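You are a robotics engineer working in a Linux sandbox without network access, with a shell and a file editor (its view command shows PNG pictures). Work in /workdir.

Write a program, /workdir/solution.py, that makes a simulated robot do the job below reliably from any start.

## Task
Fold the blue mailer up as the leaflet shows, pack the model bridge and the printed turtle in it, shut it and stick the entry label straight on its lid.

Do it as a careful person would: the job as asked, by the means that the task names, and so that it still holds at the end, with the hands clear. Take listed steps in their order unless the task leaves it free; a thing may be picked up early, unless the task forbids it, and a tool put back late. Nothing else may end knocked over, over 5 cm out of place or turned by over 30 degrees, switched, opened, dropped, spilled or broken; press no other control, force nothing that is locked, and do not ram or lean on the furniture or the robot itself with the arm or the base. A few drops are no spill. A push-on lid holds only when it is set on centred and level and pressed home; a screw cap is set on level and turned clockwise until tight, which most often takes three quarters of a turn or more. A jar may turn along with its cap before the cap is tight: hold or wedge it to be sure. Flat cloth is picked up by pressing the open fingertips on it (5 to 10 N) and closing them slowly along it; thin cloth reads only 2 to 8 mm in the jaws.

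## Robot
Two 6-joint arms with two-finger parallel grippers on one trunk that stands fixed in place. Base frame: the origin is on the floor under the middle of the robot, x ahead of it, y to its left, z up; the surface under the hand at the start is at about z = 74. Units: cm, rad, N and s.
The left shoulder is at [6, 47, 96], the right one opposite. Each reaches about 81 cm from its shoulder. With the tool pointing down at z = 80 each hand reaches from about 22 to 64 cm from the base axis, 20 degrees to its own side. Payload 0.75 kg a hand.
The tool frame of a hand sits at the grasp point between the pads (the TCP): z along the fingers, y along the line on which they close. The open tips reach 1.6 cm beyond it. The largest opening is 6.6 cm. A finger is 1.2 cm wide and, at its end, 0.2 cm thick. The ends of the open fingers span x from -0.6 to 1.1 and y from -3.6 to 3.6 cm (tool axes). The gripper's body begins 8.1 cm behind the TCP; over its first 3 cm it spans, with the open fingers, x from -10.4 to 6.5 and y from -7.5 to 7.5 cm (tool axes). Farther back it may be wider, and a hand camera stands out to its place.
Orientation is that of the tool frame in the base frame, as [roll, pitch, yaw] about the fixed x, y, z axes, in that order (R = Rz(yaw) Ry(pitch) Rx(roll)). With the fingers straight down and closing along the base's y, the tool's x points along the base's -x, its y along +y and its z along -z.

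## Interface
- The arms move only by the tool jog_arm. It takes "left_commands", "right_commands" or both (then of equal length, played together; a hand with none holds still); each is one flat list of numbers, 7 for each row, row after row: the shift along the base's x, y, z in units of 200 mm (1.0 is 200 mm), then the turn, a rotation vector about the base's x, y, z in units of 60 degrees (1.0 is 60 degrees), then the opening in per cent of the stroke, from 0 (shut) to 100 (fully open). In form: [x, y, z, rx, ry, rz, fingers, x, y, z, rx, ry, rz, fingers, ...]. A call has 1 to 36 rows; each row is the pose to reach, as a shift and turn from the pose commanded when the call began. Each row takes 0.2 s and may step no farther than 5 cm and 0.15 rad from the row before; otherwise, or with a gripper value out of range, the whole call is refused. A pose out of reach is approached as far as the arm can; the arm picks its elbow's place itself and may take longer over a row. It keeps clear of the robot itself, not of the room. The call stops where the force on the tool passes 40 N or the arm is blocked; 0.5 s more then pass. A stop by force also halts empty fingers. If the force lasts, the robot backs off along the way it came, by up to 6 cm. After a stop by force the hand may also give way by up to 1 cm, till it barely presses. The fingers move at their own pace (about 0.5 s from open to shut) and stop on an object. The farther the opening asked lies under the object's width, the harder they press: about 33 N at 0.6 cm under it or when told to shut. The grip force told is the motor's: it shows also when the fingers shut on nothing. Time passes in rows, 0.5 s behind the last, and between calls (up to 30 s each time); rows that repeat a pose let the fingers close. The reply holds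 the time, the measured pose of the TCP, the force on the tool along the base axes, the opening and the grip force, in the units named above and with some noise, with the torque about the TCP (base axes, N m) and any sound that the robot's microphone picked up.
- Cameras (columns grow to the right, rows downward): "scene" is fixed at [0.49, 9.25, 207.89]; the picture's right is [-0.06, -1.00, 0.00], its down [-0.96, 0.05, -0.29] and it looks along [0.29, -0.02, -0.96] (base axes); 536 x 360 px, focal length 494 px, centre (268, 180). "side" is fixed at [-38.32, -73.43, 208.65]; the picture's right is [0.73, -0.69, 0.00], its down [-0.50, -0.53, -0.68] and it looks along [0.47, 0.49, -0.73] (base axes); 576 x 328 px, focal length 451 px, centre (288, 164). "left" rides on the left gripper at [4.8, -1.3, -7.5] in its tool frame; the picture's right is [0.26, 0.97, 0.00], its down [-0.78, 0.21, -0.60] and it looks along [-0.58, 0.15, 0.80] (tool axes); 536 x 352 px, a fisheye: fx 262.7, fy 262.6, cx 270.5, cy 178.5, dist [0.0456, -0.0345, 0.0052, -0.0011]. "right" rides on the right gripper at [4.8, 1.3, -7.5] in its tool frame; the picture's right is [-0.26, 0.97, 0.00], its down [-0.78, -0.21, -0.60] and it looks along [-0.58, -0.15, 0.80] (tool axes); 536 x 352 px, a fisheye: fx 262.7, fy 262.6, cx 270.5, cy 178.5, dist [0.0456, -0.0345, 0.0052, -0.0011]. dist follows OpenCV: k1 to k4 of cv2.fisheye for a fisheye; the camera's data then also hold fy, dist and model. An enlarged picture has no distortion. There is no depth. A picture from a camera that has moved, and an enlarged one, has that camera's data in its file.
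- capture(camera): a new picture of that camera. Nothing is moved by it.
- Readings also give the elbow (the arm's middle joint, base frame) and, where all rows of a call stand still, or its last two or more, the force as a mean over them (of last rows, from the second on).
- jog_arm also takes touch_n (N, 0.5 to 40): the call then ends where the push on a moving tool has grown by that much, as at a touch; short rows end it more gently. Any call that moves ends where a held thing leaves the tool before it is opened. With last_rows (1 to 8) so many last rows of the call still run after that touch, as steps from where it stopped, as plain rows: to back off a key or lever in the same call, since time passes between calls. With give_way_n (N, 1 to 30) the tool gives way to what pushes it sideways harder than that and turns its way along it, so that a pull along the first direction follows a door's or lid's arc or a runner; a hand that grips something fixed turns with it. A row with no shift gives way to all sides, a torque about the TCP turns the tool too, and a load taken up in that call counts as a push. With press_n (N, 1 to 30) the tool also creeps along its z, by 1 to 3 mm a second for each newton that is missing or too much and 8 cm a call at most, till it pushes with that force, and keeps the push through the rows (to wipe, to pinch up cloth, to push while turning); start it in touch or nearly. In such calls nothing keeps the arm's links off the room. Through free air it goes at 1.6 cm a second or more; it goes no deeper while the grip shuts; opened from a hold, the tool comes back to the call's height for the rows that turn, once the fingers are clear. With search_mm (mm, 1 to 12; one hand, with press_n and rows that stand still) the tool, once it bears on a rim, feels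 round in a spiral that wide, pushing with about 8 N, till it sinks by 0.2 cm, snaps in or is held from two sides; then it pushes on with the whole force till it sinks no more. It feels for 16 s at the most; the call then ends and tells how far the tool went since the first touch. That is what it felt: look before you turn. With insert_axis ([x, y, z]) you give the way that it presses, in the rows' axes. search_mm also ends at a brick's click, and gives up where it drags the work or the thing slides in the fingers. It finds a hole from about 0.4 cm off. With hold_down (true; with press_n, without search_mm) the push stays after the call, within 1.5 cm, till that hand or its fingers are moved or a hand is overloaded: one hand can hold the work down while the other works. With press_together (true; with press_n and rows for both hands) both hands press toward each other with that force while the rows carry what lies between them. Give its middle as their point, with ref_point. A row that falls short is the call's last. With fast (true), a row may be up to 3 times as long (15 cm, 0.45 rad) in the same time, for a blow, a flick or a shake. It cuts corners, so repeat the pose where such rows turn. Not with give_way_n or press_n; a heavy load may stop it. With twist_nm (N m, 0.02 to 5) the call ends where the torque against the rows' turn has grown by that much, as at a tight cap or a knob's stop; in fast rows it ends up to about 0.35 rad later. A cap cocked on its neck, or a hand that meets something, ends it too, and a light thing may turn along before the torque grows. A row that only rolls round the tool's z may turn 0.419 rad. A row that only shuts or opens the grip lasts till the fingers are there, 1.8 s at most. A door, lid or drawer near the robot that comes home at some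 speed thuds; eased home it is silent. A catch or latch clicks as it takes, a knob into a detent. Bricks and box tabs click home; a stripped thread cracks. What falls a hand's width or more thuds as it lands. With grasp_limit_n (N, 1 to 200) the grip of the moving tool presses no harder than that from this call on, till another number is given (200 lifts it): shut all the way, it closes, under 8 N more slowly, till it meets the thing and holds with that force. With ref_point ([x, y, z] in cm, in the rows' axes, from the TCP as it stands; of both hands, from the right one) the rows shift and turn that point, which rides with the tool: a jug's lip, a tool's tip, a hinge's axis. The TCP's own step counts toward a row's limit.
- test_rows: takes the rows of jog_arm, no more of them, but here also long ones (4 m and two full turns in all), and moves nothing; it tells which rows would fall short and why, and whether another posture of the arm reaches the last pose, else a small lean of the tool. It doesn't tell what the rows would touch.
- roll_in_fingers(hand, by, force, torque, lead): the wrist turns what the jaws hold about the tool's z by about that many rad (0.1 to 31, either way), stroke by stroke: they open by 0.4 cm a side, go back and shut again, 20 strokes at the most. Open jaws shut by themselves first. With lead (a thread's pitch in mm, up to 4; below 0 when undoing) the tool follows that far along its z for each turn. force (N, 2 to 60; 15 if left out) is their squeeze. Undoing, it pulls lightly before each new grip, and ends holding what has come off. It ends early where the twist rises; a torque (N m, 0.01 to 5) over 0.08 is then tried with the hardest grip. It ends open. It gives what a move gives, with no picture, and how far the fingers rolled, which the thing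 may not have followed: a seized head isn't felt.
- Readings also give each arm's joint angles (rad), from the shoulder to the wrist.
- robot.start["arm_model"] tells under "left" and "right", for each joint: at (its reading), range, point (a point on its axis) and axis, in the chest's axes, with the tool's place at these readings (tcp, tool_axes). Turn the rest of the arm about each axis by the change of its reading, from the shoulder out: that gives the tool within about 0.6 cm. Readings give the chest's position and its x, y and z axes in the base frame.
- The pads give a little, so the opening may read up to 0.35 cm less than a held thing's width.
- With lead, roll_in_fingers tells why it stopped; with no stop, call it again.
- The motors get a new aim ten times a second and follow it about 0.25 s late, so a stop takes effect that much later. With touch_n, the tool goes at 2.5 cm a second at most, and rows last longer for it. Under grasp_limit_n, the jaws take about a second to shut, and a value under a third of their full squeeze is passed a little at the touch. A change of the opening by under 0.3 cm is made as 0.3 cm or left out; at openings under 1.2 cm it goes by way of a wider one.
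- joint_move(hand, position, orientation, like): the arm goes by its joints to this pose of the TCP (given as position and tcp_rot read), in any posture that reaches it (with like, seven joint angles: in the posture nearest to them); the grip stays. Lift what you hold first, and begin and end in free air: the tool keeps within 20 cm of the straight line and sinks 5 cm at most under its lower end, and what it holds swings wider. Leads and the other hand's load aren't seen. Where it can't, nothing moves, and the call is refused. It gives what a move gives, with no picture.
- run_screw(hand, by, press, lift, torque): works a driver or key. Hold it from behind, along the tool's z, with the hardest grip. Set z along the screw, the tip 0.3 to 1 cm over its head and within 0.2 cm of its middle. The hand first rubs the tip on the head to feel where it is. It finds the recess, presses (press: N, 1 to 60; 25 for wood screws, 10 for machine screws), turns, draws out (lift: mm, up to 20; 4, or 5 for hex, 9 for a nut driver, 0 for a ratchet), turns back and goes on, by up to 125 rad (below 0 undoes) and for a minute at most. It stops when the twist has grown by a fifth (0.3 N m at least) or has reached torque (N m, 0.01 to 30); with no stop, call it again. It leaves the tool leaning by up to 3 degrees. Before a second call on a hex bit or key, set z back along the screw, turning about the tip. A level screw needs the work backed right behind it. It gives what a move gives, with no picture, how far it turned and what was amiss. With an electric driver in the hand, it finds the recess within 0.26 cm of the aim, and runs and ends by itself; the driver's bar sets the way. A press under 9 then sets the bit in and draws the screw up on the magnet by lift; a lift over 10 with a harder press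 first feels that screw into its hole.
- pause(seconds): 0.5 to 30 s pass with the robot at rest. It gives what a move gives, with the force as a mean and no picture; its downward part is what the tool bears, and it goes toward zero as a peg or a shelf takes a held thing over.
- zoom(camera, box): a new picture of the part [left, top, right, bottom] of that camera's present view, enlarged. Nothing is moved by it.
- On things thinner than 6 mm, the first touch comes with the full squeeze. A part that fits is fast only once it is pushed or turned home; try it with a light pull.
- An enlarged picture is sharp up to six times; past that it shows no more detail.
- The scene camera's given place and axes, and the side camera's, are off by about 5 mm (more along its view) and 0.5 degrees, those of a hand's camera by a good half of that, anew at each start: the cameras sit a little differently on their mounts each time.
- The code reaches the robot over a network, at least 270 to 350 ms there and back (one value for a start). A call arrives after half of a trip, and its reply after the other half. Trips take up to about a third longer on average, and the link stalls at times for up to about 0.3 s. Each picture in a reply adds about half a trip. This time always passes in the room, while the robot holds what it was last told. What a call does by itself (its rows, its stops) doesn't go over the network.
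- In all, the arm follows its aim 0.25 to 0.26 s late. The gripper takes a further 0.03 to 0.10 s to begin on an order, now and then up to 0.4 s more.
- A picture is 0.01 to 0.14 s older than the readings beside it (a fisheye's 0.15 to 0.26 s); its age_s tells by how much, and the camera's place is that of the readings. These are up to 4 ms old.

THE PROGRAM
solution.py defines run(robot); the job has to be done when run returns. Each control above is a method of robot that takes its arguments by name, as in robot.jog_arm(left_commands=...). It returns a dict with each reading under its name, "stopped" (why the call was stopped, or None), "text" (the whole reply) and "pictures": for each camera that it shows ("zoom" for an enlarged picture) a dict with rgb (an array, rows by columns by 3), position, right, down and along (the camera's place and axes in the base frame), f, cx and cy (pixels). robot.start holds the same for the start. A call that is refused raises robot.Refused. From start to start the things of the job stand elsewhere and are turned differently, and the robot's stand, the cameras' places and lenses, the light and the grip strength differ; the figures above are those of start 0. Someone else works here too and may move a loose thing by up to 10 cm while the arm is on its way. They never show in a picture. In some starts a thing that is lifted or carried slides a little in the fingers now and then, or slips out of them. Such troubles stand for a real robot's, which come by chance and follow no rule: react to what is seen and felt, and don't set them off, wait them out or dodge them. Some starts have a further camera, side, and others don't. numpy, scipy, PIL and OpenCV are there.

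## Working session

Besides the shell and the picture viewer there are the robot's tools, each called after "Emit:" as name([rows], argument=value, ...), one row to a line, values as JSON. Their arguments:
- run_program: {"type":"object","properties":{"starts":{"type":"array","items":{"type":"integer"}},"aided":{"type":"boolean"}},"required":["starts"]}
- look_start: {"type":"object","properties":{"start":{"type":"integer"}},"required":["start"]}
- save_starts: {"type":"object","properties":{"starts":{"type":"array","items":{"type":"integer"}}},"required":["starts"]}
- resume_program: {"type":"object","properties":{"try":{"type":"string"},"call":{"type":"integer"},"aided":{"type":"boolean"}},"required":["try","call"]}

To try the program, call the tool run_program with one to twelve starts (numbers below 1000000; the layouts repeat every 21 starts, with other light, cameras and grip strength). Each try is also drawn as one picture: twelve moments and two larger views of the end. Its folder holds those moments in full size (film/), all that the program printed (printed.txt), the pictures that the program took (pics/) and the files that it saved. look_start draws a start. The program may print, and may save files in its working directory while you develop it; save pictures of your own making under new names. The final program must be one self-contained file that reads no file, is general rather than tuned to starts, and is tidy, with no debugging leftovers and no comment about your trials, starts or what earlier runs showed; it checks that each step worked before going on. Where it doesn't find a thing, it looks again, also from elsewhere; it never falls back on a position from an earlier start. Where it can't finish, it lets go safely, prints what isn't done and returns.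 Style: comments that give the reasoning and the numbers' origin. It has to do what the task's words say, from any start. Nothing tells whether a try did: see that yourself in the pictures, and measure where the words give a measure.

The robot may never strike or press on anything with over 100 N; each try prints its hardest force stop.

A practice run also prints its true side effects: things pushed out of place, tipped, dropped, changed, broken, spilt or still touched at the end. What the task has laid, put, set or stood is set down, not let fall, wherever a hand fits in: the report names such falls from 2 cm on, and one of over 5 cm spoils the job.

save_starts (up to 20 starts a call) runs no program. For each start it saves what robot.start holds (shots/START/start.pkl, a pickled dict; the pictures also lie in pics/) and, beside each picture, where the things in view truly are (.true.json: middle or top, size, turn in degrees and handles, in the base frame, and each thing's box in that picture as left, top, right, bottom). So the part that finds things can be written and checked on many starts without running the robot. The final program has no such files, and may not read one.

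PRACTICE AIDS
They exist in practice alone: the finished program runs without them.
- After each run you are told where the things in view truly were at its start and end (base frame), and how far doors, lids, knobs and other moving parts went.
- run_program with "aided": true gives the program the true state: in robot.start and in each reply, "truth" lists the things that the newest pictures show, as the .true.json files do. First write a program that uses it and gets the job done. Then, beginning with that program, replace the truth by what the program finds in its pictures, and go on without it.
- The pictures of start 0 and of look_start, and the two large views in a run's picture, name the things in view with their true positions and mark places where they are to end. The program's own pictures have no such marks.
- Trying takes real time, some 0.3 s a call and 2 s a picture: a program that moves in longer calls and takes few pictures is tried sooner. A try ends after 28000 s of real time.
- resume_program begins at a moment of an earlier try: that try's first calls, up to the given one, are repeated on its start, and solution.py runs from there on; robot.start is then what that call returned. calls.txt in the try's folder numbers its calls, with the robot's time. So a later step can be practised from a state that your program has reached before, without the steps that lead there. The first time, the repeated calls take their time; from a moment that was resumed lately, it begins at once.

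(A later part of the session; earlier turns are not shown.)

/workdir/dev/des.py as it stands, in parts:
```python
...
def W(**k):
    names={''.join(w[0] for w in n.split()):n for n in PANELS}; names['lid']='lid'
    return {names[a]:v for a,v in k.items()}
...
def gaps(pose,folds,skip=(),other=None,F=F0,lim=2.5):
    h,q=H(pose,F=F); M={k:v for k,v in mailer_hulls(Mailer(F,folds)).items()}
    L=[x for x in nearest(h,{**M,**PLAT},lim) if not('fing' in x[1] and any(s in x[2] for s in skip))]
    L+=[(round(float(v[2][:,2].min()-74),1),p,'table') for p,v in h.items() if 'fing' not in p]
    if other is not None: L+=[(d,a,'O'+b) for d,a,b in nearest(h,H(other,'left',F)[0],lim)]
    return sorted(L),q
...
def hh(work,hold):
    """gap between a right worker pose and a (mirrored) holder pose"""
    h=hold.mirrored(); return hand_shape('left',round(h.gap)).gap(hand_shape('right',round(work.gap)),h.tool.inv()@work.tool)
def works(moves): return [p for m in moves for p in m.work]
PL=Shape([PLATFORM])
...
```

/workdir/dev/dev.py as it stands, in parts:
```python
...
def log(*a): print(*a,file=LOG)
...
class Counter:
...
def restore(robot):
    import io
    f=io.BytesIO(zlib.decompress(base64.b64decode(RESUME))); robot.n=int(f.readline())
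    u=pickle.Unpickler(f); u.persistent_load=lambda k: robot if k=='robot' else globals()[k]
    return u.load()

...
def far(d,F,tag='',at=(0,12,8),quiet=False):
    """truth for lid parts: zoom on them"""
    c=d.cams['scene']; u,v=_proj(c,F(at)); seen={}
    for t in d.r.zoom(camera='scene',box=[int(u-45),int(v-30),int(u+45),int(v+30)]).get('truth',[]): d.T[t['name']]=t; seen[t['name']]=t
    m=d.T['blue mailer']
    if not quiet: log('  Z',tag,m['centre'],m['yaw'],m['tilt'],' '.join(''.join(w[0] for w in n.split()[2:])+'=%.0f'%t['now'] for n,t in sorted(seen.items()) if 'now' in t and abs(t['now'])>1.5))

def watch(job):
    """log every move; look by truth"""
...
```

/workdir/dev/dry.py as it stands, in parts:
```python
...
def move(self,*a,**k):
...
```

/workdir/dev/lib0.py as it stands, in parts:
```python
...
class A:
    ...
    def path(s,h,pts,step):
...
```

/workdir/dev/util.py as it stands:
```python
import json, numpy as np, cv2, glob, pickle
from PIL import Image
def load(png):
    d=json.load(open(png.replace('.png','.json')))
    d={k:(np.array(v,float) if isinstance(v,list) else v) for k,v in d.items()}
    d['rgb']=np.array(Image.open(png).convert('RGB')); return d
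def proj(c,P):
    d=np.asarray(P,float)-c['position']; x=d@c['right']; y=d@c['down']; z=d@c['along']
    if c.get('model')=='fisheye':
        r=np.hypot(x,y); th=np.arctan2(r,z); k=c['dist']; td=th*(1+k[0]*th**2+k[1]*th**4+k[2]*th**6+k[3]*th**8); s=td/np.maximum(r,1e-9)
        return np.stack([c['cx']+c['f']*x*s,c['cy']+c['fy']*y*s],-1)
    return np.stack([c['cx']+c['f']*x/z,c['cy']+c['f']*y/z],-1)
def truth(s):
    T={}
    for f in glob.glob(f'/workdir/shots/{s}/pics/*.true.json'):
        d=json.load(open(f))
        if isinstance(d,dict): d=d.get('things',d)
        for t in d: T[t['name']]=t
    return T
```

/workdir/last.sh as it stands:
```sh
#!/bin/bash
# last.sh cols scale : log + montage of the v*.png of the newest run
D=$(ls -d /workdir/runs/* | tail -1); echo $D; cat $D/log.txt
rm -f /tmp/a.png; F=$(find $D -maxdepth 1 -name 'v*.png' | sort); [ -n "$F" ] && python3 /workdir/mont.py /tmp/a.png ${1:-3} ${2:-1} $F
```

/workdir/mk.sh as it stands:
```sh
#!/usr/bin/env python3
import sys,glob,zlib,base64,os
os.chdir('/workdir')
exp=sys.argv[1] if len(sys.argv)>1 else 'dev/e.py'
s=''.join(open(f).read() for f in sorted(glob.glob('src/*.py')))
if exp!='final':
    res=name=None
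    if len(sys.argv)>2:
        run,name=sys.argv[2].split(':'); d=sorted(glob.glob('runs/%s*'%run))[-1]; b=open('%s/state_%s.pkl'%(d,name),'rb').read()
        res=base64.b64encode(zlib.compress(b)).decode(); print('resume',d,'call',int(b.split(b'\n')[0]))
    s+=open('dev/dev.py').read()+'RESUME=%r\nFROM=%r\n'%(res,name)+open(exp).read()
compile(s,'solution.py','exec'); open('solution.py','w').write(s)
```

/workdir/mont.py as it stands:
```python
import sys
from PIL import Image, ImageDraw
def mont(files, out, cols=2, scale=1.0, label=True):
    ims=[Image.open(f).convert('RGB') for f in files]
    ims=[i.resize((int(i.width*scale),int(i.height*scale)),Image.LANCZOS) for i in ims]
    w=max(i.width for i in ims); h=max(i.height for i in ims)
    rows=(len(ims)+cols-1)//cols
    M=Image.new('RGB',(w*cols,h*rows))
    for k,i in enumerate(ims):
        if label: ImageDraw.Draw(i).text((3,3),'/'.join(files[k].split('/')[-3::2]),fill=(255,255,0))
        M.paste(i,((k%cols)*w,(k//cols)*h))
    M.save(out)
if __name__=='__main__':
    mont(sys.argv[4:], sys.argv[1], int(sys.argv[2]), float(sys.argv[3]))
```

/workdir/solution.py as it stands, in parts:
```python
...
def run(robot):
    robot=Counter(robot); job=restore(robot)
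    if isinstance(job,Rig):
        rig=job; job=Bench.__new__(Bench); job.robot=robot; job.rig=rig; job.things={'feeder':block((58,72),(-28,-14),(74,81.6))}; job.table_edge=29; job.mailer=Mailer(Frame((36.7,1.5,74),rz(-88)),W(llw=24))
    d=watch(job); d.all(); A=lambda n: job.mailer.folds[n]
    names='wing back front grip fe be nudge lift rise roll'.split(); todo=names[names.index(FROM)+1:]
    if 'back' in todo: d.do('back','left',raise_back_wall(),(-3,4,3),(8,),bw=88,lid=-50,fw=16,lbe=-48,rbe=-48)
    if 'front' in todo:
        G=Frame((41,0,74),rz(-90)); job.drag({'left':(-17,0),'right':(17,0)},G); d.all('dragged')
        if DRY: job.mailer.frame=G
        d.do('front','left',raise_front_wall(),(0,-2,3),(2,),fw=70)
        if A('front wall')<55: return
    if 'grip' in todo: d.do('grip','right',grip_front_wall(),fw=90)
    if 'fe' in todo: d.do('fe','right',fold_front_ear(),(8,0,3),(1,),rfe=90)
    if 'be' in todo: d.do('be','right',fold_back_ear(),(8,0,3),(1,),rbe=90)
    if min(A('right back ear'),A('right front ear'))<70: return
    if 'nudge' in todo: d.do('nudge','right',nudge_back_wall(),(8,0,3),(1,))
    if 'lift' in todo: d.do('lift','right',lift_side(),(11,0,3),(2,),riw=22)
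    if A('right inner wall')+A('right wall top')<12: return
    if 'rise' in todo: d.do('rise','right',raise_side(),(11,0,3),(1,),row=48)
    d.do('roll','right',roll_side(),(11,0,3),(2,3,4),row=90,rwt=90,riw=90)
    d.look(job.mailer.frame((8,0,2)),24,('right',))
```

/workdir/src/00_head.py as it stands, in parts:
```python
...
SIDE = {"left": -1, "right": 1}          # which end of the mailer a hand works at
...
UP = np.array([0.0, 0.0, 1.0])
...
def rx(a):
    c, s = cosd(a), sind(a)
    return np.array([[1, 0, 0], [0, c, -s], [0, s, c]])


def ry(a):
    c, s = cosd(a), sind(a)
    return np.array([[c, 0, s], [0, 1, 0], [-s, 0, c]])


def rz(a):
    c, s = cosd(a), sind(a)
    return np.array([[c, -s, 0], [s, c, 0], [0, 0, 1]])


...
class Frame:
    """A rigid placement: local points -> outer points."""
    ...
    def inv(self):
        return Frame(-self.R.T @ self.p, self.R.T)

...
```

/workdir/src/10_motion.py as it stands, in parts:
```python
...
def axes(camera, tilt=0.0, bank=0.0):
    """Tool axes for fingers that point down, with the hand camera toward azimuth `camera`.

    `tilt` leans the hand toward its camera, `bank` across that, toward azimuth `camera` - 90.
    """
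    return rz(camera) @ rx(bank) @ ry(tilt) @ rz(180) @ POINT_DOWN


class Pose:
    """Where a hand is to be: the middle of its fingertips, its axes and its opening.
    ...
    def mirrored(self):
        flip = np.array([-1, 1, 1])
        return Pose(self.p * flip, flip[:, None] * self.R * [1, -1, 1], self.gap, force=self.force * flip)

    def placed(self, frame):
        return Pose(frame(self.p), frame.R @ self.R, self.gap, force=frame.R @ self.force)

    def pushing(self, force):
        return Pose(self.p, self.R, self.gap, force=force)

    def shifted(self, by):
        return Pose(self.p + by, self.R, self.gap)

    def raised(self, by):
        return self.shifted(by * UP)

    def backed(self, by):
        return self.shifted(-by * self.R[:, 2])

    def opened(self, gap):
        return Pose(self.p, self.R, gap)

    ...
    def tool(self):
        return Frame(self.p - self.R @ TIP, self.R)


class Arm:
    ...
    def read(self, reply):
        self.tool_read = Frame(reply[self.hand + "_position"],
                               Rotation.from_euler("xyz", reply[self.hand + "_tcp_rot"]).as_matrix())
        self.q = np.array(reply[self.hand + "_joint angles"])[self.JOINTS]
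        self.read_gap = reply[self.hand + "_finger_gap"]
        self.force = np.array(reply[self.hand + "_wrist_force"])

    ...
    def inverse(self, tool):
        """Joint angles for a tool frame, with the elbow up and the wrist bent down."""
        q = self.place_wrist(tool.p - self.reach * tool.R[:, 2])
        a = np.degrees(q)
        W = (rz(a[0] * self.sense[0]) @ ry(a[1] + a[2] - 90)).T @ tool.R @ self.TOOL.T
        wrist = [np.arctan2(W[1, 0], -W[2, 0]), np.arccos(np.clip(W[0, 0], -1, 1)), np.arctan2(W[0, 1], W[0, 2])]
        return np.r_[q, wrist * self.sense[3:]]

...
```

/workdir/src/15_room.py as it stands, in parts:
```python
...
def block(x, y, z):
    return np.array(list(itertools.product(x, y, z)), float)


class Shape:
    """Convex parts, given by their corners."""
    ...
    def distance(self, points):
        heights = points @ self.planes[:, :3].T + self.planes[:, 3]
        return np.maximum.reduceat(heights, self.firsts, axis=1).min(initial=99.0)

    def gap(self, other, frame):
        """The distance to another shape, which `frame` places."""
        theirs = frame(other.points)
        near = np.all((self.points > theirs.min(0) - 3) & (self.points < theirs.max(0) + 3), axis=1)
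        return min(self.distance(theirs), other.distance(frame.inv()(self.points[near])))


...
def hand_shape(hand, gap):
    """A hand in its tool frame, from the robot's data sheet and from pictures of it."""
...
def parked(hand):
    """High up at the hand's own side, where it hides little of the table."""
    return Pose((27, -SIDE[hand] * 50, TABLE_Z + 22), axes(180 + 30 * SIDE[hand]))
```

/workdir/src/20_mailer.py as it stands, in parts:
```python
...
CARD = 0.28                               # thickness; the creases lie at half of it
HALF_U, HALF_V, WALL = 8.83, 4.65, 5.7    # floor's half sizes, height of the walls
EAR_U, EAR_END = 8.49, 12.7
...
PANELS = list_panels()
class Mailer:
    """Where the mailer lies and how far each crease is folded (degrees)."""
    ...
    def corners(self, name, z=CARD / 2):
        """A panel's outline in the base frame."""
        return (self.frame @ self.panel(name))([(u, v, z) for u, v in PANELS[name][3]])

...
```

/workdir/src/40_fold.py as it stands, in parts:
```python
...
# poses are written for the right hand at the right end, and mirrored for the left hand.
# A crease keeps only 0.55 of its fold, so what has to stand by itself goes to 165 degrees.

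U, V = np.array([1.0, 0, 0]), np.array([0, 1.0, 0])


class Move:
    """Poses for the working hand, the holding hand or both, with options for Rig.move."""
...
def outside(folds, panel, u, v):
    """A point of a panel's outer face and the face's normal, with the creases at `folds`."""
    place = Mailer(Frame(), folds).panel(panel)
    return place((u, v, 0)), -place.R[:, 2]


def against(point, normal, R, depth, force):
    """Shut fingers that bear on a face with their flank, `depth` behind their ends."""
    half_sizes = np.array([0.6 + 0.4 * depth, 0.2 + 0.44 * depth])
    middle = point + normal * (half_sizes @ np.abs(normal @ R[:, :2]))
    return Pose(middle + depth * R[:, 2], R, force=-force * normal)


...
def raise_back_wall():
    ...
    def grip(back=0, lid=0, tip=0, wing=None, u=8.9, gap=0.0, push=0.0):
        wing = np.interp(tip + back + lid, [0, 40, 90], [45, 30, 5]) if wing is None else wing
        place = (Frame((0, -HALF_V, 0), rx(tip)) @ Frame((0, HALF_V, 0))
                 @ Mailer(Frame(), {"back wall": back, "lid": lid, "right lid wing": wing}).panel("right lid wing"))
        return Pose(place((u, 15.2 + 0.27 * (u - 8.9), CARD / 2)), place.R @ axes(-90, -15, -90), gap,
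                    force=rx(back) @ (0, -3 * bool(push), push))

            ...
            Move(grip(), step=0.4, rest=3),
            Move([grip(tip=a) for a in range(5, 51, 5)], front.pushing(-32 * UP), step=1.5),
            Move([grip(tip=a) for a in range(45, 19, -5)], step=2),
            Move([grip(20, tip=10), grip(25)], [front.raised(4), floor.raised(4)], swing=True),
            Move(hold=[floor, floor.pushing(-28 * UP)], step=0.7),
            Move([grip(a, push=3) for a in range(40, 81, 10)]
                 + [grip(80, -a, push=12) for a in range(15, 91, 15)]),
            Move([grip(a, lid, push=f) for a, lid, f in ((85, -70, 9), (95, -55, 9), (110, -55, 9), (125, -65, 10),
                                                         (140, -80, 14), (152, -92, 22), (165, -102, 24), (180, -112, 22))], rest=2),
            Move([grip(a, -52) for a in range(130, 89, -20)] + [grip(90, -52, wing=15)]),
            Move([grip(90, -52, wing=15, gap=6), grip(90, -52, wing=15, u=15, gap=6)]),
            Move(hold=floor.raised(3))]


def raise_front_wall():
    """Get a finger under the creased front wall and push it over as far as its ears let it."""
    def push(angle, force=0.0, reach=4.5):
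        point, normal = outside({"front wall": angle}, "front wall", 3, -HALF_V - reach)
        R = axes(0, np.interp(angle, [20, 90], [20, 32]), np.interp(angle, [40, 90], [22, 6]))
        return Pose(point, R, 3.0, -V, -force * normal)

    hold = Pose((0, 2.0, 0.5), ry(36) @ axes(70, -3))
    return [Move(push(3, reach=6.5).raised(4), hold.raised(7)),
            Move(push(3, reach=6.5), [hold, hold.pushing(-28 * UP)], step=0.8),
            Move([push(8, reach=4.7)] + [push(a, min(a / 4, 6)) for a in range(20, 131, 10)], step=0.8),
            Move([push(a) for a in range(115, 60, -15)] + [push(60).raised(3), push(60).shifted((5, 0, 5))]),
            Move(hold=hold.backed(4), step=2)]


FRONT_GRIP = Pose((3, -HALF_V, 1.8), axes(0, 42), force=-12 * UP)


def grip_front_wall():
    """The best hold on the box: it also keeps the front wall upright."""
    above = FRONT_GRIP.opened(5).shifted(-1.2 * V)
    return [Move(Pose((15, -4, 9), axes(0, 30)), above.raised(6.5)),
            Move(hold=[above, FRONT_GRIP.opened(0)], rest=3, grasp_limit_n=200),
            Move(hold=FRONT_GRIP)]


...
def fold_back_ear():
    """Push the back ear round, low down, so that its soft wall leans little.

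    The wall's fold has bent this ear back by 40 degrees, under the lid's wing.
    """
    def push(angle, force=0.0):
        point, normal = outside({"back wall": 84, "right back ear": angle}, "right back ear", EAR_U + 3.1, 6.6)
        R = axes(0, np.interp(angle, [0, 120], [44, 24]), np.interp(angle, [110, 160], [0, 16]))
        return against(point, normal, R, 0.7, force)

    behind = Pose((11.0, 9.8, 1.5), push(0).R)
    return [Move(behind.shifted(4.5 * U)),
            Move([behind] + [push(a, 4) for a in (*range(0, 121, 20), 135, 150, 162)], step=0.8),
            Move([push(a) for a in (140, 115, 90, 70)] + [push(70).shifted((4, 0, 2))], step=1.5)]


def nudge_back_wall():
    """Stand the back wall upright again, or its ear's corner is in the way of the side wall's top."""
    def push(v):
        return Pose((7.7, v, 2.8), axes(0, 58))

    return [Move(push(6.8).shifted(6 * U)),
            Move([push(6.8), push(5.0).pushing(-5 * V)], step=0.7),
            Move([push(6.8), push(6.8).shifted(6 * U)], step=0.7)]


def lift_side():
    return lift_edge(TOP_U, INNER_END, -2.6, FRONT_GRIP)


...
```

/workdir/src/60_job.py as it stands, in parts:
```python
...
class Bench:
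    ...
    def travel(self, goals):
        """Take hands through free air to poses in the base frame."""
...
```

```bash
cd /workdir
cp dev/e.py dev/e_chain.py; cat > dev/e.py <<'E'
def run(robot):
    robot=Counter(robot); job=restore(robot); d=watch(job); d.all(); rig=job.rig; F=job.mailer.frame
    job.travel({'right':parked('right')})
    def g(a,gap=0.,f=0.):
        P=Frame((0,-HALF_V,.14),rx(90-a))@Frame((0,HALF_V,-.14))
        return Pose((3,-HALF_V,3.6),axes(0,42),gap,force=(0,f,-10*(gap==0))).placed(P).mirrored()
    def rest(tag):
        rig.move({'left':[g(95),g(75),g(72,4)]},F,rest=2); far(d,F,tag); rig.move({'left':[g(72)]},F,rest=3)
    rig.move({'left':[FRONT_GRIP.opened(4).mirrored(),g(75,4)]},F,rest=2); far(d,F,'start'); rig.move({'left':[g(72)]},F,rest=3)
    up=[g(90),g(105,0,6),g(120,0,9)]
    rig.move({'left':up},F); far(d,F,'at'); rest('short')
    rig.move({'left':up},F); far(d,F,'at'); robot.pause(seconds=8); rest('8 s')
    rig.move({'left':up},F); far(d,F,'at'); robot.pause(seconds=30); far(d,F,'at'); rest('30 s')
    rig.move({'left':(up+[g(95),g(75)])*5+up},F,step=2); far(d,F,'at'); rest('cycles')
E
./mk.sh dev/e.py 049:grip; python3 dev/dry.py 12 40.5 0 -89
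```

```text
resume runs/049_start12 call 92
dry ok 56 s
```

Emit:
resume_program(try="049_start12", call=92, aided=true)

```text
start 12: the program ran to its end; ended at 304 s after 34 calls; force stops 0; side effects: cp box front is still touched; picture: runs/051_start12/film.png
truly, at the start (base frame, cm): blue mailer middle [38.9, 7.0, 74.1], turned -106.0 degrees; model bridge middle [53.2, 34.7, 74.9], turned 105.0 degrees; blue mailer inside top [39.3, 6.9, 74.3], turned -106.0 degrees; printed turtle middle [43.7, 44.1, 74.8], turned 39.0 degrees; entry label middle [61.0, -20.6, 81.5], turned -99.0 degrees; blue mailer left inner wall middle [43.9, 24.3, 74.1], turned to -0.0 degrees (shut 90.0, open 0.0); blue mailer left wall top middle [43.1, 21.3, 74.1], turned to -0.0 degrees (shut 90.0, open 0.0); blue mailer left front ear middle [34.8, 19.1, 74.1], turned to -0.0 degrees (shut 90.0, open 0.0); blue mailer right front ear middle [28.9, -1.0, 74.1], turned to -0.0 degrees (shut 90.0, open 0.0); blue mailer left outer wall middle [42.2, 18.2, 74.1], turned to -0.0 degrees (shut 90.0, open 0.0); blue mailer right outer wall middle [35.6, -4.2, 74.1], turned to -0.0 degrees (shut 90.0, open 0.0); blue mailer right wall top middle [34.7, -7.3, 74.1], turned to -0.0 degrees (shut 90.0, open 0.0); blue mailer right inner wall middle [33.9, -10.3, 74.1], turned to -0.0 degrees (shut 90.0, open 0.0); blue mailer front wall middle [31.7, 9.1, 74.1], turned to 0.0 degrees (shut 90.0, open 0.0); blue mailer right back ear middle [43.0, -5.1, 74.1], turned to 0.0 degrees (shut 90.0, open 0.0); blue mailer left back ear middle [48.9, 15.0, 74.1], turned to 0.0 degrees (shut 90.0, open 0.0)
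truly, at the end (base frame, cm): blue mailer middle [40.7, 1.1, 74.2], turned -90.0 degrees; model bridge middle [53.2, 34.7, 74.9], turned 105.0 degrees; blue mailer inside top [41.1, 1.1, 74.3], turned -90.0 degrees; printed turtle middle [43.7, 44.1, 74.8], turned 39.0 degrees; entry label middle [61.0, -20.6, 81.5], turned -99.0 degrees; blue mailer front wall middle [35.1, 1.2, 76.8], turned to 70.8 degrees (shut 90.0, open 0.0); blue mailer left outer wall middle [40.7, 12.8, 74.2], turned to 0.3 degrees (shut 90.0, open 0.0); blue mailer back wall middle [46.0, 1.1, 76.9], turned to 76.1 degrees (shut 90.0, open 0.0); blue mailer right front ear middle [35.1, -9.3, 76.7], turned to -1.0 degrees (shut 90.0, open 0.0); blue mailer left wall top middle [40.7, 16.0, 74.2], turned to -0.1 degrees (shut 90.0, open 0.0); blue mailer left back ear middle [47.0, 11.4, 76.5], turned to -30.8 degrees (shut 90.0, open 0.0); blue mailer right outer wall middle [40.7, -10.6, 74.2], turned to 0.0 degrees (shut 90.0, open 0.0); blue mailer lid middle [50.9, 1.1, 81.3], turned to -54.6 degrees (shut 90.0, open 0.0); blue mailer left inner wall middle [40.7, 19.1, 74.2], turned to 0.1 degrees (shut 90.0, open 0.0); blue mailer left lid wing middle [50.7, 10.8, 81.7], turned to 11.5 degrees (shut 90.0, open 0.0); blue mailer right back ear middle [46.9, -9.1, 76.5], turned to -29.5 degrees (shut 90.0, open 0.0)
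truly, parts that move: blue mailer left inner wall turns from 90 (shut) to 0 (open) degrees: -0 at the start, -0 to 0.1 on the way, 0.1 at the end; blue mailer left wall top turns from 90 (shut) to 0 (open) degrees: -0 at the start, -0.1 to -0 on the way, -0.1 at the end; blue mailer left front ear turns from 90 (shut) to 0 (open) degrees: -0 at the start, -0 to 0.2 on the way, 0.2 at the end; blue mailer right front ear turns from 90 (shut) to 0 (open) degrees: -0 at the start, -9.2 to 0.6 on the way, -1 at the end; blue mailer left outer wall turns from 90 (shut) to 0 (open) degrees: -0 at the start, -0 to 2.1 on the way, 0.3 at the end; blue mailer right outer wall turns from 90 (shut) to 0 (open) degrees: -0 at the start, -0 to 2.2 on the way, 0 at the end; blue mailer right wall top turns from 90 (shut) to 0 (open) degrees: -0 at the start, -0.1 to -0 on the way, -0.1 at the end; blue mailer right inner wall turns from 90 (shut) to 0 (open) degrees: -0 at the start, -0 to 0.1 on the way, 0.1 at the end
```

```bash
cd /workdir; ./last.sh 2 1
```

```text
/workdir/runs/051_start12
  S  [40.4, 0.1, 74.1] -90.0 0 bw=79 fw=89 lbe=-39 llw=24 l=-49 rbe=-38
  Z start [40.9, 0.2, 74.1] -91.0 0 bw=79 fw=63 lbe=-38 llw=24 l=-52 rbe=-38
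  Z at [40.9, 0.3, 74.3] -91.0 2 bw=70 fw=121 lbe=-36 llw=-3 l=-61 rbe=-39
  Z short [40.9, 0.4, 74.1] -91.0 0 bw=78 fw=67 lbe=-36 llw=11 l=-58 rbe=-38
  Z at [41.1, 0.6, 74.3] -91.0 1 bw=70 fw=120 lbe=-30 llw=7 l=-58 rbe=-38
  Z 8 s [41.1, 0.7, 74.1] -90.0 0 bw=77 fw=71 lbe=-32 llw=11 l=-57 rbe=-32
  Z at [41.0, 0.9, 74.3] -92.0 1 bw=68 fw=121 lbe=-29 llw=11 l=-56 rbe=-32
  Z at [41.0, 1.0, 74.3] -91.0 2 bw=67 fw=121 lbe=-29 llw=11 l=-56 rbe=-30
  Z 30 s [41.0, 1.0, 74.2] -91.0 0 bw=76 fw=72 lbe=-31 llw=11 l=-56 rbe=-29
  Z at [41.1, 1.0, 74.3] -91.0 1 bw=66 fw=120 lbe=-25 llw=11 l=-55 rbe=-29
  Z cycles [41.0, 1.0, 74.2] -90.0 0 bw=76 fw=72 lbe=-30 llw=11 l=-55 rbe=-29
```

```bash
cd /workdir
cat > /tmp/t.py <<'E'
import sys; sys.path.insert(0,'/workdir/dev')
from des import *
def push(angle,u,t2,b2,gap,reach=4.5):
    point, normal = outside({"front wall": angle}, "front wall", u, -HALF_V - reach)
    R = axes(0, np.interp(angle, [20, 90], [20, t2]), np.interp(angle, [40, 90], [22, b2]))
    return Pose(point, R, gap, -V)
f=lambda a: W(bw=93,fw=a,lbe=-30,llw=24,lid=-55,rbe=-30,rlw=13,rfe=-10*(a>138),lfe=-10*(a>138))
for hu,hv,ht in itertools.product((7,8,9),(1.5,2),(30,38)):
    h=Pose((hu,hv,.5),axes(0,ht)); print(hu,hv,ht,gaps(h,f(143),('floor','outer'))[0][:2],[round(min(hh(push(a,u,30,6,3),h) for a in (10,50,90,120,143)),1) for u in(-3,-4,-5,-6)])
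for a in (10,50,90,120,143): print(a,gaps(push(a,-4,30,6,3),f(a),('front wall',))[0][:3])
E
python3 /tmp/t.py
```

```text
7 1.5 30 [(-1.3, 'rail', 'right lid wing'), (-0.1, 'fing+1', 'front wall')] [np.float64(-2.0), np.float64(-2.1), np.float64(-2.0), np.float64(-2.1)]
7 1.5 38 [(-1.3, 'rail', 'right lid wing'), (-0.2, 'fing+1', 'right front ear')] [np.float64(-1.0), np.float64(-1.8), np.float64(-1.9), np.float64(-1.9)]
7 2 30 [(-1.3, 'rail', 'right lid wing'), (-0.3, 'fing-1', 'back wall')] [np.float64(-1.5), np.float64(-1.6), np.float64(-1.6), np.float64(-1.6)]
7 2 38 [(-1.3, 'rail', 'right lid wing'), (-0.2, 'fing-1', 'back wall')] [np.float64(-1.0), np.float64(-1.4), np.float64(-1.5), np.float64(-1.6)]
8 1.5 30 [(-1.1, 'rail', 'right lid wing'), (0.1, 'fing+1', 'front wall')] [np.float64(-1.8), np.float64(-2.0), np.float64(-2.1), np.float64(-2.0)]
8 1.5 38 [(-1.0, 'rail', 'right lid wing'), (0.1, 'fing+1', 'front wall')] [np.float64(-0.7), np.float64(-1.0), np.float64(-1.8), np.float64(-1.9)]
8 2 30 [(-1.3, 'rail', 'right lid wing'), (-0.1, 'carr-1', 'right lid wing')] [np.float64(-1.5), np.float64(-1.5), np.float64(-1.6), np.float64(-1.6)]
8 2 38 [(-1.0, 'rail', 'right lid wing'), (-0.0, 'carr-1', 'right lid wing')] [np.float64(-0.6), np.float64(-1.0), np.float64(-1.4), np.float64(-1.5)]
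9 1.5 30 [(-0.9, 'rail', 'right lid wing'), (0.3, 'fing+1', 'front wall')] [np.float64(-1.4), np.float64(-1.8), np.float64(-2.0), np.float64(-2.1)]
9 1.5 38 [(-0.3, 'rail', 'right lid wing'), (0.3, 'fing+1', 'right front ear')] [np.float64(0.1), np.float64(-0.7), np.float64(-1.0), np.float64(-1.8)]
9 2 30 [(-1.0, 'rail', 'right lid wing'), (0.0, 'carr-1', 'right lid wing')] [np.float64(-1.3), np.float64(-1.5), np.float64(-1.5), np.float64(-1.6)]
9 2 38 [(-0.3, 'rail', 'right lid wing'), (0.1, 'carr-1', 'right lid wing')] [np.float64(0.1), np.float64(-0.6), np.float64(-1.0), np.float64(-1.4)]
10 [(1.5, 'fing-1', 'floor'), (4.1, 'carr+1', 'table'), (5.4, 'cam', 'table')]
50 [(2.4, 'carr+1', 'front wall'), (6.7, 'carr+1', 'table'), (7.7, 'cam', 'table')]
90 [(2.0, 'carr+1', 'front wall'), (2.2, 'cam', 'front wall'), (8.2, 'carr+1', 'table')]
120 [(1.8, 'fing-1', 'back wall'), (1.8, 'fing-1', 'lid'), (2.0, 'carr-1', 'lid')]
143 [(0.5, 'fing-1', 'back wall'), (0.5, 'fing-1', 'lid'), (1.1, 'carr-1', 'lid')]
```

```bash
cd /workdir; cat >> dev/des.py <<'E'
# ---- fast optimiser
from functools import lru_cache
@lru_cache(maxsize=None)
def card(folds,skip=()):
    M=Mailer(Frame(),dict(folds)); return Shape([np.r_[M.corners(n,0),M.corners(n,CARD)] for n in PANELS if not any(s in n for s in skip)])
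@lru_cache(maxsize=None)
def body(hand):
    y=1.3*SIDE[hand]; return np.vstack([block((-3.3,2.8),(-7.5,7.5),(-10.3,-7.7)),block((3,6.5),(y-2,y+2),(-10.5,-6.8)),block((-11.6,-3),(-2.3,2.3),(-13.8,-9.2)),block((-3.5,3.5),(-3.5,3.5),(-23,-10)),block((-3.05,3.05),(-3.5,3.5),(-4.5,-7.5))])
def M_(p,hand): return p if hand=='right' else p.mirrored()
def cg(p,hand,folds,skip=()):
    """clearance of a pose (own-side convention) from card and table"""
    p=M_(p,hand); return min(card(tuple(folds.items()),tuple(skip)).gap(hand_shape(hand,round(p.gap*2)/2),p.tool),p.tool(body(hand))[:,2].min())
def h2(r,l):
    l=l.mirrored(); return hand_shape('left',round(l.gap)).gap(hand_shape('right',round(r.gap)),l.tool.inv()@r.tool)
FS=[Frame((x,y,74),rz(-90+a)) for x,y,a in((41.5,2,3),(38.5,-2,-3),(41.5,-2,-3),(38.5,2,3))]
def jm(p,hand,Fs=FS):
    """joint margin in 0.1 rad, or cm of reach / platform"""
    A=ARM[hand]; m=9
    for F in Fs:
        T=M_(p,hand).placed(F).tool; far=A.upper+A.fore-.7-np.linalg.norm(T.p-A.reach*T.R[:,2]-A.shoulder)
        if far<=0: return far-1
        q=A.inverse(T); m=min(m,far,10*(q[4]-.15),10*(q-A.range[:,0]-.1).min(),10*(A.range[:,1]-q-.1).min(),PL.distance(np.r_[T(hand_shape(hand,3).points[::3])])-.7)
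    return m
def opt(fn,bounds,n=900,seed=0,cap=2.,x0=None):
    """fn(**params) -> dict of margins; maximise the smallest"""
    rng=np.random.default_rng(seed); K=list(bounds); B=np.array([bounds[k] for k in K],float); pop=[]
    def ev(x):
        r=fn(**dict(zip(K,x))); v=np.minimum(np.array(list(r.values()),float),cap); return (-np.log(np.exp(-4*v).sum())/4,tuple(x),r)
    if x0: pop.append(ev(np.array([x0[k] for k in K],float)))
    for i in range(n):
        if i<n//5: x=rng.uniform(B[:,0],B[:,1])
        else:
            top=np.array([p[1] for p in pop[:max(3,int(20*(1-i/n)))]]); a,b,c=top[rng.integers(len(top),size=3)]
            x=np.clip(a+.6*(b-c)+rng.normal(size=len(K))*(B[:,1]-B[:,0])*.08*(1.1-i/n),B[:,0],B[:,1])
        pop.append(ev(x)); pop.sort(key=lambda p:-p[0]); del pop[30:]
    s,x,r=pop[0]; print(' '.join('%s=%.1f'%kv for kv in zip(K,x)),'|',' '.join('%s %.1f'%kv for kv in r.items()),flush=True); return dict(zip(K,x))
def opts(fn,bounds,n=900,seeds=4,**k):
    import multiprocessing as mp
    P=[mp.Process(target=opt,args=(fn,bounds,n,s),kwargs=k) for s in range(seeds)]; [p.start() for p in P]; [p.join() for p in P]
E
nproc; cat > /tmp/t.py <<'E'
import sys; sys.path.insert(0,'/workdir/dev')
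from des import *
f=lambda a: W(bw=93,fw=a,lbe=-30,llw=24,lid=-55,rbe=-30,rlw=13,rfe=-10*(a>138),lfe=-10*(a>138))
def fn(u,t2,b2,hu,hv,az,ld,la):
    def push(angle):
        point, normal = outside({"front wall": angle}, "front wall", u, -HALF_V - 4.5)
        return Pose(point, axes(0, np.interp(angle, [20, 90], [25, t2]), np.interp(angle, [40, 90], [22, b2])), 2.6, -V)
    h=Pose((hu,hv,.5),rz(ld)@ry(la)@rz(-ld)@axes(az)); P=[push(a) for a in(10,60,100,143)]
    return dict(hh=min(h2(h,p) for p in P)-.3,hc=cg(h,'right',f(143),('floor','outer'))+.7,pc=cg(P[-1],'left',f(143),('front wall',))+.7,jh=jm(h,'right')+.5,jp=min(jm(p,'left') for p in P[::3])+.5,line=(6.5-abs(hu+u))/2)
opts(fn,dict(u=(-7,3),t2=(25,45),b2=(0,20),hu=(-2,10),hv=(0,3),az=(-130,80),ld=(-50,50),la=(10,38)))
E
time OMP_NUM_THREADS=1 OPENBLAS_NUM_THREADS=1 python3 /tmp/t.py
```

```text
2
u=-6.7 t2=40.3 b2=14.8 hu=9.8 hv=2.6 az=-113.2 ld=-14.7 la=37.9 | hh 2.2 hc 1.7 pc 1.8 jh 2.7 jp 1.2 line 1.7
u=-6.7 t2=37.5 b2=15.3 hu=10.0 hv=2.3 az=-109.0 ld=-9.8 la=37.8 | hh 2.1 hc 1.7 pc 1.8 jh 3.3 jp 1.2 line 1.6
u=-6.4 t2=29.5 b2=14.0 hu=9.7 hv=2.7 az=-114.0 ld=-15.2 la=37.7 | hh 2.0 hc 1.7 pc 2.1 jh 2.6 jp 1.3 line 1.6
u=-6.7 t2=34.8 b2=14.0 hu=10.0 hv=2.4 az=-42.6 ld=-6.7 la=36.9 | hh 2.0 hc 1.6 pc 1.8 jh 3.6 jp 1.2 line 1.6
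real	0m11.038s
user	0m19.512s
sys	0m1.796s
```

```bash
cd /workdir; cp dev/e_chain.py dev/e.py; python3 - <<'E'
s=open('src/40_fold.py').read()
s=s.replace("# A crease keeps only 0.55 of its fold, so what has to stand by itself goes to 165 degrees.\n","# A crease keeps 0.57 of its fold beyond the first 10 degrees, and 0.65 if it is held\n# there for a while. So what has to stand by itself is folded to about 150 degrees.\n")
s=s.replace("U, V = np.array([1.0, 0, 0]), np.array([0, 1.0, 0])\n","U, V = np.array([1.0, 0, 0]), np.array([0, 1.0, 0])\nDWELL = 45                                # rows (9 s) in which a crease takes all the set it will\n")
s=s.replace("(165, -102, 24), (180, -112, 22))], rest=2),","(165, -102, 24))], rest=DWELL),")
a=s.index('def raise_front_wall'); b=s.index('FRONT_GRIP =')
s=s[:a]+'''def raise_front_wall():
    """Get a finger under the creased front wall and push it over as far as its ears let it.

    Both hands work at the holder's end, since it finds no room between the two walls.
    """
    def push(angle, force=0.0, reach=4.5):
        point, normal = outside({"front wall": angle}, "front wall", -6.7, -HALF_V - reach)
        R = axes(0, np.interp(angle, [20, 90], [25, 36]), np.interp(angle, [40, 90], [22, 14]))
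        return Pose(point, R, 2.6, -V, -force * normal)

    hold = Pose((10, 2.2, 0.5), ry(36) @ axes(-50))
    return [Move(push(3, reach=6.5).raised(4), hold.raised(3)),
            Move(push(3, reach=6.5), [hold, hold.pushing(-28 * UP)], step=0.8),
            Move([push(8, reach=4.7)] + [push(a, min(a / 4, 4 + a / 20)) for a in range(20, 141, 10)], step=0.8, rest=DWELL),
            Move([push(a) for a in range(125, 70, -15)] + [push(70).raised(4)]),
            Move(hold=hold.backed(4), step=2)]


'''+s[b:]
a=s.index('def nudge_back_wall'); b=s.index('def lift_side')
s=s[:a]+s[b:]
s=s.replace("above = FRONT_GRIP.opened(5).shifted(-1.2 * V)","above = FRONT_GRIP.opened(4).shifted(-0.5 * V)")
open('src/40_fold.py','w').write(s)
s=open('dev/e.py').read()
s=''.join(l for l in s.splitlines(True) if "'nudge' in" not in l).replace(' nudge','')
open('dev/e.py','w').write(s)
E
./mk.sh dev/e.py 045:wing; python3 dev/dry.py 12 36.7 1.5 -88
```

```text
resume runs/045_start12 call 48
line 945 if 'be' in todo: d.do('be','righ | dummy/dummy 1.1@28/30
line 945 if 'be' in todo: d.do('be','righ | dummy/dummy 1.1@0/10
dry ok 154 s
```

Emit:
resume_program(try="045_start12", call=48, aided=true)

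```text
start 12: the program ran to its end; ended at 287 s after 88 calls; force stops 0; side effects: cp box front is still touched; picture: runs/052_start12/film.png
truly, at the start (base frame, cm): blue mailer middle [38.9, 7.0, 74.1], turned -106.0 degrees; model bridge middle [53.2, 34.7, 74.9], turned 105.0 degrees; blue mailer inside top [39.3, 6.9, 74.3], turned -106.0 degrees; printed turtle middle [43.7, 44.1, 74.8], turned 39.0 degrees; entry label middle [61.0, -20.6, 81.5], turned -99.0 degrees; blue mailer left inner wall middle [43.9, 24.3, 74.1], turned to -0.0 degrees (shut 90.0, open 0.0); blue mailer left wall top middle [43.1, 21.3, 74.1], turned to -0.0 degrees (shut 90.0, open 0.0); blue mailer left front ear middle [34.8, 19.1, 74.1], turned to -0.0 degrees (shut 90.0, open 0.0); blue mailer right front ear middle [28.9, -1.0, 74.1], turned to -0.0 degrees (shut 90.0, open 0.0); blue mailer left outer wall middle [42.2, 18.2, 74.1], turned to -0.0 degrees (shut 90.0, open 0.0); blue mailer right outer wall middle [35.6, -4.2, 74.1], turned to -0.0 degrees (shut 90.0, open 0.0); blue mailer right wall top middle [34.7, -7.3, 74.1], turned to -0.0 degrees (shut 90.0, open 0.0); blue mailer right inner wall middle [33.9, -10.3, 74.1], turned to -0.0 degrees (shut 90.0, open 0.0); blue mailer front wall middle [31.7, 9.1, 74.1], turned to 0.0 degrees (shut 90.0, open 0.0); blue mailer right back ear middle [43.0, -5.1, 74.1], turned to 0.0 degrees (shut 90.0, open 0.0); blue mailer left back ear middle [48.9, 15.0, 74.1], turned to 0.0 degrees (shut 90.0, open 0.0)
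truly, at the end (base frame, cm): blue mailer middle [40.7, 0.6, 74.1], turned -87.0 degrees; model bridge middle [53.2, 34.7, 74.9], turned 105.0 degrees; blue mailer inside top [41.1, 0.6, 74.3], turned -87.0 degrees; printed turtle middle [43.7, 44.1, 74.8], turned 39.0 degrees; entry label middle [61.0, -20.6, 81.5], turned -99.0 degrees; blue mailer front wall middle [36.0, 0.3, 77.0], turned to 89.8 degrees (shut 90.0, open 0.0); blue mailer right inner wall middle [41.1, -9.2, 80.4], turned to 64.4 degrees (shut 90.0, open 0.0); blue mailer left front ear middle [35.1, 10.8, 76.8], turned to -12.6 degrees (shut 90.0, open 0.0); blue mailer right wall top middle [41.2, -11.8, 79.0], turned to 41.2 degrees (shut 90.0, open 0.0); blue mailer right back ear middle [44.2, -8.0, 77.1], turned to 82.8 degrees (shut 90.0, open 0.0); blue mailer right front ear middle [38.4, -8.2, 76.9], turned to 85.7 degrees (shut 90.0, open 0.0); blue mailer right outer wall middle [41.2, -10.0, 76.4], turned to 51.5 degrees (shut 90.0, open 0.0); blue mailer left outer wall middle [40.1, 12.3, 74.2], turned to 0.3 degrees (shut 90.0, open 0.0); blue mailer right lid wing middle [50.6, -8.7, 82.0], turned to 1.2 degrees (shut 90.0, open 0.0); blue mailer back wall middle [45.8, 0.8, 77.0], turned to 80.2 degrees (shut 90.0, open 0.0); blue mailer left wall top middle [40.0, 15.4, 74.2], turned to -0.1 degrees (shut 90.0, open 0.0)
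truly, parts that move: blue mailer left inner wall turns from 90 (shut) to 0 (open) degrees: -0 at the start, -0 to 0.1 on the way, 0.1 at the end; blue mailer left wall top turns from 90 (shut) to 0 (open) degrees: -0 at the start, -0.1 to -0 on the way, -0.1 at the end; blue mailer left front ear turns from 90 (shut) to 0 (open) degrees: -0 at the start, -27.8 to 0.3 on the way, -12.6 at the end; blue mailer right front ear turns from 90 (shut) to 0 (open) degrees: -0 at the start, -27.8 to 160.3 on the way, 85.7 at the end; blue mailer left outer wall turns from 90 (shut) to 0 (open) degrees: -0 at the start, -0 to 1.6 on the way, 0.3 at the end; blue mailer right outer wall turns from 90 (shut) to 0 (open) degrees: -0 at the start, -0.1 to 90.4 on the way, 51.5 at the end; blue mailer right wall top turns from 90 (shut) to 0 (open) degrees: -0 at the start, -0.1 to 69.5 on the way, 41.2 at the end; blue mailer right inner wall turns from 90 (shut) to 0 (open) degrees: -0 at the start, -0 to 111.3 on the way, 64.4 at the end
```

```bash
cd /workdir; ./last.sh 2 1
```

```text
/workdir/runs/052_start12
  S  [36.7, 1.5, 74.2] -88.0 0 llw=24
l [-8.8  1.   6.1] err [ 0.2 -0.2  0.2] F [ 1  5 19] g0.2
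  Z 8 [36.4, 1.7, 74.1] -87.0 0 bw=161 fw=15 lbe=-78 llw=16 l=-98 rbe=-77 rlw=4
  S back [36.3, 1.7, 74.1] -86.0 0 bw=84 fw=15 lbe=-45 llw=24 l=-49 rbe=-44 rlw=4
== mark back 71
  S dragged [40.5, 0.3, 74.2] -88.0 0 bw=84 fw=15 lbe=-45 llw=24 l=-49 rbe=-44 rlw=4
l [ 6.7 -0.   3.5] err [-0.3  0.8  0.1] F [-4 -7 10] g2.5
  Z 2 [40.6, 0.3, 74.1] -89.0 0 bw=84 fw=148 lbe=-45 lfe=-28 l=-50 rbe=-44 rfe=-28
  S front [40.6, 0.3, 74.1] -89.0 0 bw=84 fw=88 lbe=-45 lfe=-13 llw=24 l=-50 rbe=-44 rfe=-13
== mark front 88
  S grip [40.7, 0.3, 74.1] -89.0 0 bw=84 fw=90 lbe=-45 lfe=-13 llw=24 l=-50 rbe=-44 rfe=-13
== mark grip 94
r [ 5.9 -4.4  2.2] err [0.1 0.4 0.1] F [ 3 -4  2] g1.9
  Z 1 [40.8, 0.4, 74.2] -88.0 0 bw=84 fw=90 lbe=-45 lfe=-13 rbe=-44 rfe=160
  S fe [40.8, 0.4, 74.2] -88.0 0 bw=84 fw=90 lbe=-45 lfe=-13 llw=24 l=-50 rbe=-44 rfe=84
== mark fe 101
r [5.5 3.4 1.6] err [0.4 0.4 0. ] F [ 4 -6  3] g0.0
  Z 1 [41.0, 0.5, 74.2] -87.0 0 bw=80 fw=90 lfe=-13 l=-51 rbe=157 rfe=84
  S be [41.0, 0.5, 74.2] -87.0 0 bw=80 fw=90 lbe=-45 lfe=-13 llw=24 l=-51 rbe=83 rfe=84
== mark be 108
r [17.8 -2.6  4. ] err [-0.4 -0.1  0.3] F [12  0  4] g3.7 | l [-3.  -4.7  1.8] err [-0.1 -0.1 -0.1] F [-4  3  2] g0.2
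  Z 2 [40.9, 0.5, 74.2] -87.0 0 bw=80 fw=90 lbe=-45 lfe=-13 rbe=83 rfe=84 riw=36 rwt=8
  S lift [40.8, 0.7, 74.1] -87.0 0 bw=80 fw=90 lbe=-45 lfe=-13 llw=24 l=-51 rbe=83 rfe=84 riw=15
== mark lift 116
r [ 4.6  0.  10.4] err [-0.  -0.2 -0.3] F [ 7 -7  1] g3.5
  Z 1 [40.8, 0.7, 74.1] -87.0 0 bw=80 fw=90 lfe=-13 l=-51 rbe=90 rfe=90 riw=30 row=90 rwt=11
  S rise [40.8, 0.7, 74.1] -87.0 0 bw=80 fw=90 lbe=-45 lfe=-13 llw=24 l=-51 rbe=90 rfe=85 riw=16 row=45
== mark rise 123
r [ 8.4 -0.   2.2] err [-0.1  0.4  0.6] F [ 5 -4  7] g1.1
  Z 2 [40.9, 0.8, 74.1] -86.0 0 bw=80 fw=90 lfe=-13 rbe=90 rfe=90 riw=107 row=90 rwt=70
r [8.5 0.  2.8] err [0.1 0.2 0.1] F [-8  7 -5] g0.8
  Z 3 [40.8, 0.7, 74.1] -87.0 0 bw=80 fw=90 lfe=-13 rbe=90 rfe=90 riw=111 row=90 rwt=69
r [8.5 0.  2.8] err [ 0.1 -0.   0. ] F [-7  7 10] g0.8
  Z 4 [40.7, 0.6, 74.1] -87.0 0 bw=80 fw=90 lfe=-13 rbe=90 rfe=90 riw=111 row=90 rwt=69
  S roll [40.7, 0.6, 74.1] -87.0 0 bw=80 fw=90 lbe=-45 lfe=-13 llw=24 l=-51 rbe=83 rfe=86 riw=64 row=52 rwt=41
== mark roll 135
```

```bash
cd /workdir
python3 - <<'E'
s=open('src/40_fold.py').read()
s=s.replace('''            Move([grip(a, -52) for a in range(130, 89, -20)] + [grip(90, -52, wing=15)]),
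            Move([grip(90, -52, wing=15, gap=6), grip(90, -52, wing=15, u=15, gap=6)]),''','''            Move([grip(140, -80), grip(120, -68)]),
            Move([grip(106, -60), grip(106, -60, wing=20)]),
            Move([grip(106, -60, wing=20, gap=6)]), Move([grip(106, -60, wing=20, u=15, gap=6)]),''')
s=s.replace('''"right back ear", EAR_U + 3.1, 6.6)''','''"right back ear", EAR_U + 3.1, 6.2)''').replace('{"back wall": 84, "right back ear"','{"back wall": 90, "right back ear"').replace("np.interp(angle, [110, 160], [0, 16]))\n        return against(point, normal, R, 0.7, force)","np.interp(angle, [100, 150], [0, 24]))\n        return against(point, normal, R, 0.4, force)")
s=s.replace("135, 150, 162)], step=0.8),","135, 155)], step=0.8, rest=DWELL // 2),")
open('src/40_fold.py','w').write(s)
s=open('dev/e.py').read().replace("(-3,4,3),(8,)","(-3,4,3),(8,9,10,11)")
open('dev/e.py','w').write(s)
E
cat > /tmp/t.py <<'E'
import sys; sys.path.insert(0,'/workdir/dev')
from des import *
f=W(bw=92,fw=90,lbe=-38,llw=24,lid=-57,rbe=-45,rfe=86,rlw=13)
for p in works(fold_back_ear()): print(p.p, gaps(p,f,('floor','outer'))[0][:2])
E
python3 /tmp/t.py; ./mk.sh dev/e.py 045:wing; python3 dev/dry.py 12 36.7 1.5 -88
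```

```text
[15.5  9.8  1.5] [(3.2, 'cam', 'table'), (3.9, 'carr+1', 'table')]
[11.   9.8  1.5] [(0.6, 'carr+1', 'right lid wing'), (0.6, 'fing+1', 'right lid wing')]
[11.31  5.17  1.4 ] [(0.7, 'fing-1', 'right back ear'), (0.8, 'carr-1', 'right lid wing')]
[11.38  4.24  1.39] [(0.6, 'carr-1', 'right lid wing'), (0.6, 'fing-1', 'right lid wing')]
[11.15  3.28  1.37] [(0.4, 'carr-1', 'right lid wing'), (0.4, 'fing-1', 'right lid wing')]
[10.57  2.4   1.36] [(0.5, 'carr-1', 'right lid wing'), (0.5, 'fing-1', 'right lid wing')]
[9.66 1.74 1.35] [(-0.0, 'rail', 'right lid wing'), (0.6, 'fing-1', 'right lid wing')]
[8.62 1.45 1.33] [(-0.3, 'rail', 'right lid wing'), (0.5, 'fing+1', 'right front ear')]
[7.56 1.58 1.33] [(-0.1, 'fing+1', 'right front ear'), (0.6, 'rail', 'right lid wing')]
[6.72 1.98 1.34] [(-0.3, 'fing+1', 'right front ear'), (0.5, 'carr+1', 'right front ear')]
[5.78 2.92 1.36] [(-0.3, 'fing+1', 'right front ear'), (0.1, 'carr+1', 'right front ear')]
[6.45 2.18 1.34] [(-0.4, 'fing+1', 'right front ear'), (0.3, 'carr+1', 'right front ear')]
[7.83 1.5  1.33] [(0.0, 'fing+1', 'right front ear'), (0.4, 'rail', 'right lid wing')]
[9.1  1.55 1.34] [(-0.2, 'rail', 'right lid wing'), (0.6, 'fing+1', 'right front ear')]
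[10.16  2.04  1.35] [(0.3, 'rail', 'right lid wing'), (0.6, 'carr-1', 'right lid wing')]
[14.16  2.04  3.35] [(2.2, 'carr-1', 'right lid wing'), (2.3, 'fing+1', 'right wall top')]
resume runs/045_start12 call 48
dry ok 154 s
```

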